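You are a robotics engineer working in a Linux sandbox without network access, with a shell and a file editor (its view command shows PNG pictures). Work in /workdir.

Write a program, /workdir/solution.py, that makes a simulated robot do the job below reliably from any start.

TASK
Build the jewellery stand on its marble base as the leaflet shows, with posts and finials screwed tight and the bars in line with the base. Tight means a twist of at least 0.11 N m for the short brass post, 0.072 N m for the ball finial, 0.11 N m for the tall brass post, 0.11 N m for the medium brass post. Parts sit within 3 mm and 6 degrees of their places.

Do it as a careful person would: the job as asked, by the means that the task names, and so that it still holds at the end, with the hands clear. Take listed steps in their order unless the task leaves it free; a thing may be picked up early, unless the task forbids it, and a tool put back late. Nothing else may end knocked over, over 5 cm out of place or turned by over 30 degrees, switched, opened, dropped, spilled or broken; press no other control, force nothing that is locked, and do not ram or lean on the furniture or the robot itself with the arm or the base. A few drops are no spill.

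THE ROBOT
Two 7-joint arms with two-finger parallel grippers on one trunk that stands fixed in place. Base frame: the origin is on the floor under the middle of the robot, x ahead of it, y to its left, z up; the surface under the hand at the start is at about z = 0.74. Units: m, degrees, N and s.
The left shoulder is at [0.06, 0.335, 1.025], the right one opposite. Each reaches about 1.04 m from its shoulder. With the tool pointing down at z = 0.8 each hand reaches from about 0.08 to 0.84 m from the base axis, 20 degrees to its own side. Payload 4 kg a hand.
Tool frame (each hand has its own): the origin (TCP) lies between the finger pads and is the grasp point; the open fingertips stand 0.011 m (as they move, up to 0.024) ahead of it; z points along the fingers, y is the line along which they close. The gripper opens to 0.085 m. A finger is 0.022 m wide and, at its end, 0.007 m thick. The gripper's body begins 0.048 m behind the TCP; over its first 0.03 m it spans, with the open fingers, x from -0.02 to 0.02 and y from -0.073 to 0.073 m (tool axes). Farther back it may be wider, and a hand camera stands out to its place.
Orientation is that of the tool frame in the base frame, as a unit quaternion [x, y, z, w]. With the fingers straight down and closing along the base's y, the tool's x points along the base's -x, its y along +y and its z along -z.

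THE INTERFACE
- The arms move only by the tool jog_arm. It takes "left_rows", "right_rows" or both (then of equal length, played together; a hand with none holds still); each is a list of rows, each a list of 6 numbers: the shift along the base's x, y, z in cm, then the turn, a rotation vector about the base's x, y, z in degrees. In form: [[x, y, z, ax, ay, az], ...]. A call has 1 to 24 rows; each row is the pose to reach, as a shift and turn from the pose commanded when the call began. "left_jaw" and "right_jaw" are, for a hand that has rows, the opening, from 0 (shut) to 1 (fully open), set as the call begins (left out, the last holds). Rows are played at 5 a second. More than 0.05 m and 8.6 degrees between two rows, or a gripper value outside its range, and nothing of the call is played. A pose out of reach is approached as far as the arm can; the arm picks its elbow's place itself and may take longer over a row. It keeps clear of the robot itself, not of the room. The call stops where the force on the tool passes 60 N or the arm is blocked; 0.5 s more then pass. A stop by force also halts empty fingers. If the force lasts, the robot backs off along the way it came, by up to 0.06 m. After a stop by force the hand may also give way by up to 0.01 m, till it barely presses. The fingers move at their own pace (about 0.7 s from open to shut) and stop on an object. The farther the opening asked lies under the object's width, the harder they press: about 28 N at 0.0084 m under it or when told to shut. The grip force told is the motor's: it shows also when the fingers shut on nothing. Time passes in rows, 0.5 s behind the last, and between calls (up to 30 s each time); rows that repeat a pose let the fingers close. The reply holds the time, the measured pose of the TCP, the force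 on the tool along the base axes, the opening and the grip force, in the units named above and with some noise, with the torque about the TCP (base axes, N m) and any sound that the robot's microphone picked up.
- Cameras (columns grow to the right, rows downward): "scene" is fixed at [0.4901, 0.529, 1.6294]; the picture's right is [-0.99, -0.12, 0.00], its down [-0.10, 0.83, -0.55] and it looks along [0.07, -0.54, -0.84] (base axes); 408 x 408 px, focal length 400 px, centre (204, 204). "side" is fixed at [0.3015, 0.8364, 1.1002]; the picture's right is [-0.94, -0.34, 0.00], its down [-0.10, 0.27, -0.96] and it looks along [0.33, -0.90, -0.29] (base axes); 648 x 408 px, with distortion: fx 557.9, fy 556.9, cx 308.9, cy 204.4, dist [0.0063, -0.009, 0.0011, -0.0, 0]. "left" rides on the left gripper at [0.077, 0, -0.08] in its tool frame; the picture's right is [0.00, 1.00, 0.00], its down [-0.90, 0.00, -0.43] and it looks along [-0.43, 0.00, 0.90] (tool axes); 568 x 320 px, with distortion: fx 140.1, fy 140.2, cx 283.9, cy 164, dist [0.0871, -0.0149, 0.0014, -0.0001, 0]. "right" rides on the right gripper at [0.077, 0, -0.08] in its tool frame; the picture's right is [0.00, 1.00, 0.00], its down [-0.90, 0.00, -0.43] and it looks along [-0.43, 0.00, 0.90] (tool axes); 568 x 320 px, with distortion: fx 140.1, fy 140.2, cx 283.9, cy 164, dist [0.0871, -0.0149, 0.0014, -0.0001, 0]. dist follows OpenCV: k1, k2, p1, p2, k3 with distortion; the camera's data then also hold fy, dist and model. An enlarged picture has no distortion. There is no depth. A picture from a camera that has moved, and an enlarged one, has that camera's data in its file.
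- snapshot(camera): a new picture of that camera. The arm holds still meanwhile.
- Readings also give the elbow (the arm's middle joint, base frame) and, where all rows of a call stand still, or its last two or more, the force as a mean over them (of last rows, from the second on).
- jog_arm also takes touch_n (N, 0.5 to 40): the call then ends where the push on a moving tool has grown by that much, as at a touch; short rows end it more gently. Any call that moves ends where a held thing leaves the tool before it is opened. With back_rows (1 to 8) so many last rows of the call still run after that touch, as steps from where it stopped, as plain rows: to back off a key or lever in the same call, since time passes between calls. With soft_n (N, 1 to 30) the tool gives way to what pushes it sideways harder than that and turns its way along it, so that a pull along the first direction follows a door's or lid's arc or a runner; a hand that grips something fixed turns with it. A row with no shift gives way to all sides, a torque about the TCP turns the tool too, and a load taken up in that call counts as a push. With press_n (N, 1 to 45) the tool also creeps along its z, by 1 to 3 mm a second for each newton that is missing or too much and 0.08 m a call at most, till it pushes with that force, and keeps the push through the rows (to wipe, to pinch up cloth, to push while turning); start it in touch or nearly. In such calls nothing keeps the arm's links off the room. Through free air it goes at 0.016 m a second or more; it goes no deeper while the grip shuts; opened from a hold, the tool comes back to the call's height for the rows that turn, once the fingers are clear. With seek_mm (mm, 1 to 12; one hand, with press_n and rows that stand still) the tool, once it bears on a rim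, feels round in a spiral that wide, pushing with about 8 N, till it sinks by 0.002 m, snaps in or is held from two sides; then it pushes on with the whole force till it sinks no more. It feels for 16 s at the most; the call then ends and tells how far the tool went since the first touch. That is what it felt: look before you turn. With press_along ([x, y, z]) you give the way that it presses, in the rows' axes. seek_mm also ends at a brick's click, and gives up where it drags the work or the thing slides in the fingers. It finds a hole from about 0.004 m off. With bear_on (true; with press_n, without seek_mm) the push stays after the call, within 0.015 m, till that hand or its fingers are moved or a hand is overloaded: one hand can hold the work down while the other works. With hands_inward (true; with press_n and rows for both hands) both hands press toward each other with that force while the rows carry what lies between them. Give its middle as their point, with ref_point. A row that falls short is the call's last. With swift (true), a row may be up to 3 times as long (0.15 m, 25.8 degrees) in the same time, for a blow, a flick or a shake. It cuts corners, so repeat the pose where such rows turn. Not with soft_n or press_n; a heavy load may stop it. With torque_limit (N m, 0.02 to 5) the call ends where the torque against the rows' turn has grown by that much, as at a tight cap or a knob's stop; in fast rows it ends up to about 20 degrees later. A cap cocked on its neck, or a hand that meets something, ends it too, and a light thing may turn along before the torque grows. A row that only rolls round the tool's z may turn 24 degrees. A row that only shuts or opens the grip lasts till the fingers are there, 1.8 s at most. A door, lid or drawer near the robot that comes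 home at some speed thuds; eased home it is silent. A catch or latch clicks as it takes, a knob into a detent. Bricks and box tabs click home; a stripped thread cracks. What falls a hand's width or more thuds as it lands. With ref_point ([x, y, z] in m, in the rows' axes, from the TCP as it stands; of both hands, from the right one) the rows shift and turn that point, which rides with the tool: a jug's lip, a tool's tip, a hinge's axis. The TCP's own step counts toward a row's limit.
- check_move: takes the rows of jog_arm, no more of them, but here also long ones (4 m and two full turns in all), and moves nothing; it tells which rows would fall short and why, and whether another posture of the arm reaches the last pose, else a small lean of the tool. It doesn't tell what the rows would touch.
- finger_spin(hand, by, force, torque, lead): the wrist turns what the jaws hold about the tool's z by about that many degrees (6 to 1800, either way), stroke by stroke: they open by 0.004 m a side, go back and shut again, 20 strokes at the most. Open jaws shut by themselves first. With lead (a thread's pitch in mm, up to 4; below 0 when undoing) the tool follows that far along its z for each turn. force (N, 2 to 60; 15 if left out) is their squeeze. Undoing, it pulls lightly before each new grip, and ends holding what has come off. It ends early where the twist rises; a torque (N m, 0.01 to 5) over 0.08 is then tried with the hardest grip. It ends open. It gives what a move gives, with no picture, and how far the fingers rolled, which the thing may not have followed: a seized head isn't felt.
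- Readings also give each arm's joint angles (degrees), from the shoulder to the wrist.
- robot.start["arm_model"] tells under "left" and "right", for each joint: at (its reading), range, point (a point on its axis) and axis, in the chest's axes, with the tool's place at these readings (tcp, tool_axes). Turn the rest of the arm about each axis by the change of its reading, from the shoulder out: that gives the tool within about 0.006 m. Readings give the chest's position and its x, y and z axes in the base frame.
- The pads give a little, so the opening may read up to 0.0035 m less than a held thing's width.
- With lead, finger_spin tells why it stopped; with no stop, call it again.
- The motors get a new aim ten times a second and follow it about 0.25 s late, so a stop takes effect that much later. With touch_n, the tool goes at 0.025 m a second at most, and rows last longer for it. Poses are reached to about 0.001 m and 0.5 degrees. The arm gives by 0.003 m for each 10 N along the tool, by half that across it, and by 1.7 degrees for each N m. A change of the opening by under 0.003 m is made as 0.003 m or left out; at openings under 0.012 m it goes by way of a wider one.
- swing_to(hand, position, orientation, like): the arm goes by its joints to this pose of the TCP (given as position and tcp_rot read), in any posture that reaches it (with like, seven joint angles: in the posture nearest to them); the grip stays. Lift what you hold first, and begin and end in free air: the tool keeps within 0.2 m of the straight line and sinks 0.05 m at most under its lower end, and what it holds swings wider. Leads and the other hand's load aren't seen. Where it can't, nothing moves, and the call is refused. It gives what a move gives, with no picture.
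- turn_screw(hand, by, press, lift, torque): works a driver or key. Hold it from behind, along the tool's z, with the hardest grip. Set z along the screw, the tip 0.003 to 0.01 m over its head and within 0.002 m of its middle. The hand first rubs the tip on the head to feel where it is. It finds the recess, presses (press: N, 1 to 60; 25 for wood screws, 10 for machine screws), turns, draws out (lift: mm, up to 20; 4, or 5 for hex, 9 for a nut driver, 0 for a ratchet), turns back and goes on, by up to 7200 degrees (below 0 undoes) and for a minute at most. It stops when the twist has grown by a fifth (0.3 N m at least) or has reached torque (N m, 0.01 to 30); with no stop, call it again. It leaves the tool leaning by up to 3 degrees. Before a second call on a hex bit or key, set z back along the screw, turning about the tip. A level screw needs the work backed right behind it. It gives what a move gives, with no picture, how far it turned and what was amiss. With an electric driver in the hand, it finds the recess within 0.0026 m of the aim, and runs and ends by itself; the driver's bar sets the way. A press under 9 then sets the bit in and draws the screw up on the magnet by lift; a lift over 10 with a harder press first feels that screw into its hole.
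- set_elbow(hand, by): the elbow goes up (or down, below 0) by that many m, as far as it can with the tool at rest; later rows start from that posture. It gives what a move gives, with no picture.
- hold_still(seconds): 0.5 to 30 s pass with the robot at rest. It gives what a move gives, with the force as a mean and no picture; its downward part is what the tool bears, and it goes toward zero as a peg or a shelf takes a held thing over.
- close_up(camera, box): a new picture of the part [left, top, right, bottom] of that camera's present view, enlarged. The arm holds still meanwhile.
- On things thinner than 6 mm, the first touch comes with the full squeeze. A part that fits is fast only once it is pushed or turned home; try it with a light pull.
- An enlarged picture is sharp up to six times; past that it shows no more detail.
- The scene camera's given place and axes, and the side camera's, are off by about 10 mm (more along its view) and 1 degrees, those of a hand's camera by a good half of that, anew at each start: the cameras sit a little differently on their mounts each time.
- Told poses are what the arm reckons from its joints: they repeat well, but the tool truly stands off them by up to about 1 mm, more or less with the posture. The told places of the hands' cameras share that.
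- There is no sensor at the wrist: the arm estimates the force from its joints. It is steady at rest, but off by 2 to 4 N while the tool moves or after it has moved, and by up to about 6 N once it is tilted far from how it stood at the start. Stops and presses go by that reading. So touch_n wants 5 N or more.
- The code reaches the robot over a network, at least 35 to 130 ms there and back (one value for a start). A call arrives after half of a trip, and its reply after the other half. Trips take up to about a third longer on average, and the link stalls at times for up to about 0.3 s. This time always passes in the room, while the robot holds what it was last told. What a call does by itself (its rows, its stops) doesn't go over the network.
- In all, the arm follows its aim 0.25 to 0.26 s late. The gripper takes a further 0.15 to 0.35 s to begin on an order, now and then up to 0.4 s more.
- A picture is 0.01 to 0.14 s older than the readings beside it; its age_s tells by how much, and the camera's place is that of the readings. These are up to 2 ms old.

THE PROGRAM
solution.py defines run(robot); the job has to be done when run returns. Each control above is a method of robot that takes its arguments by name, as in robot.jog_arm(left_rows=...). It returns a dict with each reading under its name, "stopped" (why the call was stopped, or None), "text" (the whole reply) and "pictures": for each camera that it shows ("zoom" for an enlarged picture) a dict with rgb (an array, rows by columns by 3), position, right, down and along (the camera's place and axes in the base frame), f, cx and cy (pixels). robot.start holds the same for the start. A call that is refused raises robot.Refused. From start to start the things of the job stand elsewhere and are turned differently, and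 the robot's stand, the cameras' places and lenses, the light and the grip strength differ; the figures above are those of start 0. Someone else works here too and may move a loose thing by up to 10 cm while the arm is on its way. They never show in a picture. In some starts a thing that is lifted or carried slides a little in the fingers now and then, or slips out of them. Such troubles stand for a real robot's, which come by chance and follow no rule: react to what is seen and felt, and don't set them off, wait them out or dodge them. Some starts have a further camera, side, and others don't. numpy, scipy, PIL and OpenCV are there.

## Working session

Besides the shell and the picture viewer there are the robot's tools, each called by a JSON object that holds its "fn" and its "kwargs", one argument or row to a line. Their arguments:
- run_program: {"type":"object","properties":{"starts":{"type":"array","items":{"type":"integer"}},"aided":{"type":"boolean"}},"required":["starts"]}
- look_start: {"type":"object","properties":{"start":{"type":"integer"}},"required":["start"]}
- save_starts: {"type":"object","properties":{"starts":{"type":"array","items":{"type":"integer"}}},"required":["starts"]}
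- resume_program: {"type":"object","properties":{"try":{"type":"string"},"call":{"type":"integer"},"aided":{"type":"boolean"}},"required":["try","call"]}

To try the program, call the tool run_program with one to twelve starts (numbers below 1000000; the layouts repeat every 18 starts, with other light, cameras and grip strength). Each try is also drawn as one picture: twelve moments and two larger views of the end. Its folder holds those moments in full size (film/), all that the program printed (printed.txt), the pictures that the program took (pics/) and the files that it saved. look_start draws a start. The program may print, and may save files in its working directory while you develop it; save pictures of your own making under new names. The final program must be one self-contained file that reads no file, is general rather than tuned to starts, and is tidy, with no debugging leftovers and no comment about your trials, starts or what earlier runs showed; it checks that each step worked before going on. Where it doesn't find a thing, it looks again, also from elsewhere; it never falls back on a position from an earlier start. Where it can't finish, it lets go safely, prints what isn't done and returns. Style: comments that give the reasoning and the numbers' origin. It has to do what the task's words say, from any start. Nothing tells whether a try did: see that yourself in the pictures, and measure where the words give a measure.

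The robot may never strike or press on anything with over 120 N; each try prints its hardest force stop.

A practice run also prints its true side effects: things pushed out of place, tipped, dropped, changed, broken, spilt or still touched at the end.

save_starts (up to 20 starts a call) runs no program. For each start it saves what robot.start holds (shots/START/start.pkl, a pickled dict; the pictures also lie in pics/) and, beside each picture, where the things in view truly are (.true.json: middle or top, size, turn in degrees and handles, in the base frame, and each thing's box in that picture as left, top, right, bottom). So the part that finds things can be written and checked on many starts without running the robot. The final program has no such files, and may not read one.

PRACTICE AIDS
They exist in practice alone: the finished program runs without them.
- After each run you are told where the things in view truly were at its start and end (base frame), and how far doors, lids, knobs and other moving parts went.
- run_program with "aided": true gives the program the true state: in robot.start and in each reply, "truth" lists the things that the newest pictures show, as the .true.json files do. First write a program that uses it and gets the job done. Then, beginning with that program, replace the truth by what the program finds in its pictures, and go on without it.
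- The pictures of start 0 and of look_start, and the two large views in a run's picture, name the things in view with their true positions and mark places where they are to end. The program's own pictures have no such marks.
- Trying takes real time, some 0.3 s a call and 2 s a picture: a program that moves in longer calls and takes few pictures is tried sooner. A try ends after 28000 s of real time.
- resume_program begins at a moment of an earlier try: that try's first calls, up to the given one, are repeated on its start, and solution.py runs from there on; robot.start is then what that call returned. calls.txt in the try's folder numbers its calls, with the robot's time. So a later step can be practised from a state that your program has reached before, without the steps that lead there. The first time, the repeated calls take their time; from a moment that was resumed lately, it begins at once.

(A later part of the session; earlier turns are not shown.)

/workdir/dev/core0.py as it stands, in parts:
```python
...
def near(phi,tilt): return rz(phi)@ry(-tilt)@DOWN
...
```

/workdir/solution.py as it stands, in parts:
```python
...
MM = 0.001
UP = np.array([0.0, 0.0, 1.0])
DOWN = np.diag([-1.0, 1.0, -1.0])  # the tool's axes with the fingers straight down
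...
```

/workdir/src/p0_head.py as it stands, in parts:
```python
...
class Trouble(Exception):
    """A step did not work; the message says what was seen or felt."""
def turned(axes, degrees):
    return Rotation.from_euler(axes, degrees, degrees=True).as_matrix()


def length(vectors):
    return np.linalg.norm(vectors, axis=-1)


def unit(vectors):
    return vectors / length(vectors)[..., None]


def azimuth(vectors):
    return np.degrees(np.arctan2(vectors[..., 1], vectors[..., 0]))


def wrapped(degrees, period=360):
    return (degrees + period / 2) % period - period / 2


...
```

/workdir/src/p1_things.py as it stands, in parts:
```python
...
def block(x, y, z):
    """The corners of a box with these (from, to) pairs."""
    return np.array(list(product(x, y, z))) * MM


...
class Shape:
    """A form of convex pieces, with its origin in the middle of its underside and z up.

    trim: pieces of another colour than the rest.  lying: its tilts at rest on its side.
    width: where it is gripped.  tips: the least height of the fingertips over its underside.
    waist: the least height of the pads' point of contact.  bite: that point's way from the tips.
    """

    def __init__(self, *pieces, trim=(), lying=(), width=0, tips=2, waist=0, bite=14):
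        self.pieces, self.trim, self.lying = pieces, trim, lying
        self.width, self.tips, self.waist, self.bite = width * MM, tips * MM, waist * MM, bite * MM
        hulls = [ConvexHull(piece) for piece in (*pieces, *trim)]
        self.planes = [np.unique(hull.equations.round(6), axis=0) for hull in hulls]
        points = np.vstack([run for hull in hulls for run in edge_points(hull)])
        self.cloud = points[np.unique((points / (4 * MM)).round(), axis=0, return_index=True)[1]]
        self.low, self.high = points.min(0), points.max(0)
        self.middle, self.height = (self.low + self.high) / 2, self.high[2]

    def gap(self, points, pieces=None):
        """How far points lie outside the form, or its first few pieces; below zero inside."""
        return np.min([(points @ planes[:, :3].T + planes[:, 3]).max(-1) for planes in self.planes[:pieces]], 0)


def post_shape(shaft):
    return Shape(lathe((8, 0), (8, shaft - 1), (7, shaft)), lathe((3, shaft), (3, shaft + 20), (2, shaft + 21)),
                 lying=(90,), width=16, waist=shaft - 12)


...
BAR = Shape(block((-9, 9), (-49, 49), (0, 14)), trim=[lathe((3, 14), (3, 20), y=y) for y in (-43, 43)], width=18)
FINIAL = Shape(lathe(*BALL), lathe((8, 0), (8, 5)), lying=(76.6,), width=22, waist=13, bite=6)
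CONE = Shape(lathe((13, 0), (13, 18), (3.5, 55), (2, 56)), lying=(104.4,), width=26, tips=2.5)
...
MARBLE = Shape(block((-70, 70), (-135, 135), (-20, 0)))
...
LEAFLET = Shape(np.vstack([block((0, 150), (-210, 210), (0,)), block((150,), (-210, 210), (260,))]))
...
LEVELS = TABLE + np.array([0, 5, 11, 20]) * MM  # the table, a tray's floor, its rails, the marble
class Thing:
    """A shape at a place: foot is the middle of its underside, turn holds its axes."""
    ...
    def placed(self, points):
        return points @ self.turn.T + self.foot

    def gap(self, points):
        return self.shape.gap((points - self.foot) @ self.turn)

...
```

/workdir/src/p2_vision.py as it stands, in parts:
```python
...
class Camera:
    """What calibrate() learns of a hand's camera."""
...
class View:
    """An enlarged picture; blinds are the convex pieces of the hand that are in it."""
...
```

```bash
cd /workdir && cat > src/p3_motion.py <<'EOF'
# ---------------------------------------------------------------------------------------------
# Moving. A pose is [x, y, z, yaw, tilt, lean]. At yaw 0 a hand's camera is on the robot's side of
# the fingers; tilt turns about the line along which they close and raises the camera's side.
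# Yaw is not wrapped, since the wrist has less than one turn.
# ---------------------------------------------------------------------------------------------

TOUCH = 6  # N; the force reading is off by up to 4 N in motion
ROOMY, TIGHT = 15 * MM, 2 * MM  # the clearance that is wanted, and the least that will do


def frames(poses):
    return (turned("ZYX", poses[..., 3:].reshape(-1, 3)) @ DOWN).reshape(*poses.shape[:-1], 3, 3)


def raised(poses, heights):
    return poses + np.multiply.outer(heights, np.r_[UP, 0, 0, 0])


def between(start, end, step, turn_step=8.2):
    """Evenly spaced poses after the start, up to the end; a row may turn 8.6 degrees."""
    change = end - start
    count = int(np.ceil(max(length(change[:3]) / step, np.abs(change[3:]).sum() / turn_step, 1)))
    return start + change * np.arange(1, count + 1)[:, None] / count


def holding(point, yaws, tilt, held):
    """The poses with these yaws that bring a point of the tool's frame to a point in the room."""
    poses = np.stack(np.broadcast_arrays(*point, yaws, tilt, 0), -1)
    poses[..., :3] -= frames(poses) @ held
    return poses


def fingertip(width):
    """How far the fingertips stand ahead of the TCP: 11 mm when open, more as their 57 mm links swing in."""
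    return np.sqrt(0.05715 ** 2 - (width / 2 - 0.0054) ** 2) - 0.03247


def hand_boxes(width):
    """The corners of boxes round the hand, in the tool's frame: the tips first, and the eleven that its camera sees."""
    half, tip = width / 2 / MM, fingertip(width) / MM
    finger = [(11, half, half + 7, tip - 16, tip), (14, half, half + 16, tip - 38, tip - 16),
              (14, half + 8, half + 25, tip - 38, tip - 28), (20, half + 1, half + 33, tip - 51, tip - 38),
              (20, half + 1, max(half + 33, 58), -48, tip - 51)]
    return np.array([*(block((-x, x), (side * inner, side * outer), z) for x, inner, outer, *z in finger for side in (-1, 1)),
                     block((-20, 20), (-73, 73), (-90, -48)), block((-43, 43), (-43, 43), (-360, -90)),
                     block((-60, -37), (-18, 18), (-130, -93)), block((40, 108), (-20, 20), (-130, -75)),
                     block((0, 90), (-47, 47), (-175, -148))])


def box_gap(points, boxes):
    """How far points lie from the nearest of the boxes, each given by points that span it."""
    low, high, points = boxes.min(1), boxes.max(1), points[..., None, :]
    return length(np.maximum(np.maximum(low - points, points - high), 0)).min(-1)


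class Room:
    """What a hand has to keep clear of: a level floor, and as much of the things as rises above it."""

    def __init__(self, things, floor=LEVELS[1]):
        points = np.vstack([np.empty((0, 3)), *(thing.placed(thing.shape.cloud) for thing in things)])
        self.floor, self.points = floor, points[points[:, 2] > floor + MM]
        self.slabs = [thing for thing in things if thing.shape in (MARBLE, LEAFLET) and thing.top > floor + MM]

    def clearance(self, poses, width, load=None):
        """For each pose, the least gap round the hand and its load, up to ROOMY. Tips may come down to the floor."""
        boxes = hand_boxes(width)
        corners = np.vstack([*boxes, *([load.placed(load.shape.cloud)] if load else [])])
        gaps = []
        for pose, axes in zip(poses, frames(poses)):
            local = (self.points - pose[:3]) @ axes
            local = local[((local > corners.min(0) - ROOMY) & (local < corners.max(0) + ROOMY)).all(1)]
            outer = corners @ axes.T + pose[:3]
            apart = [box_gap(local, boxes), outer[16:, 2] - self.floor, *(slab.gap(outer) for slab in self.slabs)]
            if load:
                apart.append(box_gap((local - load.foot) @ load.turn, load.shape.cloud[None]))
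            gaps.append(np.concatenate(apart).min(initial=ROOMY))
        return np.array(gaps)


class Hand:
    """An arm with its gripper and camera. load is what it holds, as a thing in the tool's frame."""

    def __init__(self, robot, side):
        self.robot, self.side, self.sign = robot, side, 1 if side == "left" else -1
        self.shoulder = np.array([0.06, 0.335 * self.sign, 1.025])
        self.parking = np.array([0.38, 0.48 * self.sign, 1.02, 180, 0, 0])
        self.camera, self.lens, self.load = Camera(), robot.start["pictures"][side], None
        self.read(robot.start)
        self.mount_place = (self.lens["position"] - self.pose[:3]) @ self.axes
        self.mount_axes = self.axes.T @ np.array([self.lens[way] for way in ("right", "down", "along")]).T

    def read(self, reply):
        """Takes in the readings of a reply; returns why its call was stopped, if it was."""
        place = np.array(reply[self.side + "_position"])
        self.axes = Rotation.from_quat(reply[self.side + "_tcp_rot"]).as_matrix()
        self.width = reply[self.side + "_grip_width"]
        yaw, tilt, lean = Rotation.from_matrix(self.axes @ DOWN).as_euler("ZYX", degrees=True)
        by_wrist = azimuth(place - self.shoulder) + 180 - self.sign * reply[self.side + "_joint angles"][6]
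        self.pose = np.r_[place, by_wrist + wrapped(yaw - by_wrist), tilt, lean]
        return reply["stopped"]

    def carried(self):
        """The load as a thing in the room."""
        return Thing(self.load.name, self.load.shape, self.load.colour,
                     self.pose[:3] + self.axes @ self.load.foot, self.axes @ self.load.turn)

    def take(self, thing):
        """Makes a thing of the room the load."""
        self.load = Thing(thing.name, thing.shape, thing.colour,
                          (thing.foot - self.pose[:3]) @ self.axes, self.axes.T @ thing.turn)

    def grips(self, shape):
        """Whether the fingers stand at this shape's width; the pads give by up to 3.5 mm."""
        return -4 * MM < self.width - shape.width < 2.5 * MM

    def reach(self, poses):
        """By how much poses lie within the arm's reach, in m, counting a degree as a mm.

        The wrist is 0.31 m behind the TCP; upper arm and forearm are 0.421 and 0.314 m and stretch to 0.722.
        The wrist bends by 117 and twists by 175 degrees, of which an elbow swung outward takes up to 25.
        """
        along = frames(poses)[..., 2]
        arm = poses[..., :3] - 0.3095 * along - self.shoulder
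        stretch, heading = length(arm), np.radians(azimuth(arm))
        slope = np.arcsin(arm[..., 2] / stretch) - np.arccos(np.clip((stretch ** 2 - 0.0783) / (0.6286 * stretch), -1, 1))
        forearm = np.stack([np.cos(slope) * np.cos(heading), np.cos(slope) * np.sin(heading), np.sin(slope)], -1)
        bend = np.degrees(np.arccos((forearm * along).sum(-1)))
        twist = poses[..., 3] - azimuth(poses[..., :3] - self.shoulder) - 180
        return np.min([0.714 - stretch, stretch - 0.28, (112 - bend) * MM, (150 - np.abs(twist)) * MM], 0)

    def rows(self, poses):
        turns_to = Rotation.from_matrix(frames(poses) @ self.axes.T).as_rotvec(degrees=True)
        return np.c_[(poses[:, :3] - self.pose[:3]) * 100, turns_to].tolist()

    def jog(self, rows, **options):
        stopped = self.read(self.robot.jog_arm(**{self.side + "_rows": rows}, **options))
        if self.load and self.width < self.load.shape.width - 6 * MM:
            name, self.load = self.load.name, None
            raise Trouble(f"the {name} slipped out of the fingers")
        return stopped

    def move(self, pose, step=0.04, **options):
        """Goes straight toward a pose; returns why it was stopped, if it was."""
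        for _ in range(0, len(between(self.pose, pose, step)), 24):
            stopped = self.jog(self.rows(between(self.pose, pose, step)[:24]), **options)
            if stopped:
                return stopped
        return None

    def is_at(self, pose, within):
        """Whether the hand is this near to a pose, counting a degree as 2 mm."""
        return max(length(self.pose[:3] - pose[:3]), np.abs(self.pose[3:] - pose[3:]).max() * 2 * MM) < within

    def go(self, pose, step=0.04, **options):
        """Goes straight to a pose. A stop gets a second try, since the force reading can mimic a touch."""
        for _ in range(2):
            stopped = self.move(pose, step, **options)
            if self.is_at(pose, 1.5 * MM if stopped else 4 * MM):
                return
        raise Trouble(f"the {self.side} hand fell short: {stopped or 'out of reach'}")

    def open_to(self, width):
        self.jog([[0] * 6], **{self.side + "_jaw": float(min(width / 0.085, 1))})

    def roll(self, degrees, sink=0):
        """Turns the upright tool about the vertical, by the 24 degrees a row that a pure roll may."""
        self.jog(between(np.zeros(6), np.array([0, 0, -100 * sink, 0, 0, degrees]), 1, 24).tolist())

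    def routes(self, goal):
        """Ways to a pose, shortest first: up as far as the arm reaches, back to a lane, across, and down again."""
        def way(end):
            lifts = raised(end, np.linspace(0, level - end[2], 9))
            lift = lifts[np.cumprod(self.reach(lifts[1:]) >= min(self.reach(end), 0)).sum()]
            return [end, lift, np.r_[min(end[0], lane), end[1], level, end[3:]] if end[0] > lane else lift]

        found = [[self.pose, goal]]
        for rise, lane in product((0, 0.02, 0.045, 0.075, 0.11, 0.15, 0.2), (np.inf, 0.6, 0.52, 0.44)):
            level = max(self.pose[2], goal[2]) + rise
            found.append(way(self.pose) + way(goal)[::-1])
        return sorted(map(np.array, found), key=lambda route: length(np.diff(route[:, :3], axis=0)).sum())

    def travel(self, goal, room):
        """Goes through free air to a pose, by the shortest way that has room, or else the roomiest."""
        ends = np.array([self.pose, goal])
        at_ends, best = room.clearance(ends, self.width, self.load), (-np.inf, None)
        for route in self.routes(goal):
            poses = np.vstack([between(start, end, ROOMY) for start, end in zip(route, route[1:])])
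            if self.reach(poses).min() < min(self.reach(ends).min(), 0) - 3 * MM:
                continue
            gaps = room.clearance(poses, self.width, self.load)
            # Where an end is cramped, the way has to open out from there.
            wanted = (at_ends + 0.15 * length(poses[:, None, :3] - ends[:, :3])).min(1).clip(max=ROOMY) - MM
            if gaps.min() > min(TIGHT, at_ends.min() - MM) and (gaps - wanted).min() > best[0]:
                best = (gaps - wanted).min(), route
            if best[0] >= 0:
                break
        if best[1] is None:
            raise Trouble(f"there is no clear way for the {self.side} hand")
        for pose in best[1]:
            if not self.is_at(pose, 1.5 * MM):
                self.go(pose)

    def in_camera(self, local):
        """The tangents, rightward and downward, at which the camera sees points of the tool's frame."""
        seen = (local - self.mount_place) @ self.mount_axes
        return seen[..., :2] / np.maximum(seen[..., 2:], MM)

    def view(self, points, zoom=6):
        """A view that holds these points, enlarged by this much at the most."""
        slopes = self.in_camera((np.atleast_2d(points) - self.pose[:3]) @ self.axes).clip(-1.3, 1.3)
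        radii = length(slopes)[:, None] ** 2
        bulge = 1 + self.lens["dist"][0] * radii + self.lens["dist"][1] * radii ** 2
        pixels = slopes * bulge * self.lens["f"] + [self.lens["cx"], self.lens["cy"]]
        size = np.array(self.lens["rgb"].shape[1::-1])
        half = size / 2 * np.clip((np.ptp(pixels, axis=0) / size).max() + 0.05, 1 / zoom, 0.9)
        middle = np.clip((pixels.min(0) + pixels.max(0)) / 2, half, size - half)
        reply = self.robot.close_up(camera=self.side, box=np.r_[middle - half, middle + half].round(2).tolist())
        blinds = [*(hand_boxes(self.width)[:11] @ self.axes.T + self.pose[:3])]
        return View(self.camera, reply["pictures"]["zoom"], blinds)

    def lookouts(self, thing, near, room):
        """Two poses near this one from which the camera sees a thing past the fingers, from well apart."""
        steps = np.array(list(product((0, 25, 50, 75), (0, -35, 35), (0, 25, 50)))) * MM @ turned("z", near[3]).T
        poses = near + np.pad(steps, ((0, 0), (0, 3)))
        aims = np.einsum("pi,pij->pj", thing.middle - poses[:, :3], frames(poses))
        along = np.linspace(0.3, 1, 20)[:, None]
        rays = self.mount_place + along[..., None] * (aims - self.mount_place)
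        sight = box_gap(rays, hand_boxes(self.width)[:11])
        if self.load:
            sight = np.minimum(sight, self.load.gap(rays))
        usable = ((sight / along).min(0) > min(thing.shape.high[0] + 3 * MM, 12 * MM)) & (self.reach(poses) > 0)
        usable &= (np.abs(self.in_camera(aims)[:, 1]) < 0.8) & (room.clearance(poses, self.width, self.load) > 6 * MM)
        if usable.sum() < 2:
            raise Trouble(f"the {self.side} hand has no clear view of the {thing.name}")
        rays, steps, poses = unit(aims - self.mount_place)[usable], steps[usable], poses[usable]
        # Thirty degrees between the views fix the depth well; a degree is worth 15 mm of way.
        worth = np.degrees(np.arccos((rays @ rays.T).clip(max=1))).clip(max=30) * 15 * MM
        worth -= length(steps)[:, None] + length(steps[:, None] - steps) + 2 * length(steps)
        return poses[list(np.unravel_index(worth.argmax(), worth.shape))]
EOF
python - <<'EOF'
import re
s=open('src/p1_things.py').read()
s=s.replace('''    waist: the least height of the pads' point of contact.  bite: that point's way from the tips.
    """

    def __init__(self, *pieces, trim=(), lying=(), width=0, tips=2, waist=0, bite=14):
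        self.pieces, self.trim, self.lying = pieces, trim, lying
''','''    waist: the least height of the pads' point of contact.  bite: that point's way from the tips.
    thread: its turns, of 1 mm each.
    """

    def __init__(self, *pieces, trim=(), lying=(), width=0, tips=2, waist=0, bite=14, thread=0):
        self.pieces, self.trim, self.lying, self.thread = pieces, trim, lying, thread
''')
s=s.replace("lying=(90,), width=16, waist=shaft - 12)","lying=(90,), width=16, waist=shaft - 12, thread=3)")
s=s.replace("width=22, waist=13, bite=6)","width=22, waist=13, bite=6, thread=6)")
open('src/p1_things.py','w').write(s)
EOF
df -h /workdir | tail -1; du -sh runs; ls runs/019_start7/pics | head -8; head -5 runs/019_start7/calls.txt | cut -c1-200
```

```text
/dev/vda        252G  2.0G   80G   3% /
490M	runs
000_left.json
000_left.png
000_right.json
000_right.png
000_scene.json
000_scene.png
000_side.json
000_side.png
1 5.2 s jog_arm
2 10.5 s jog_arm
3 12.5 s jog_arm
4 12.6 s close_up
5 14.4 s jog_arm
```

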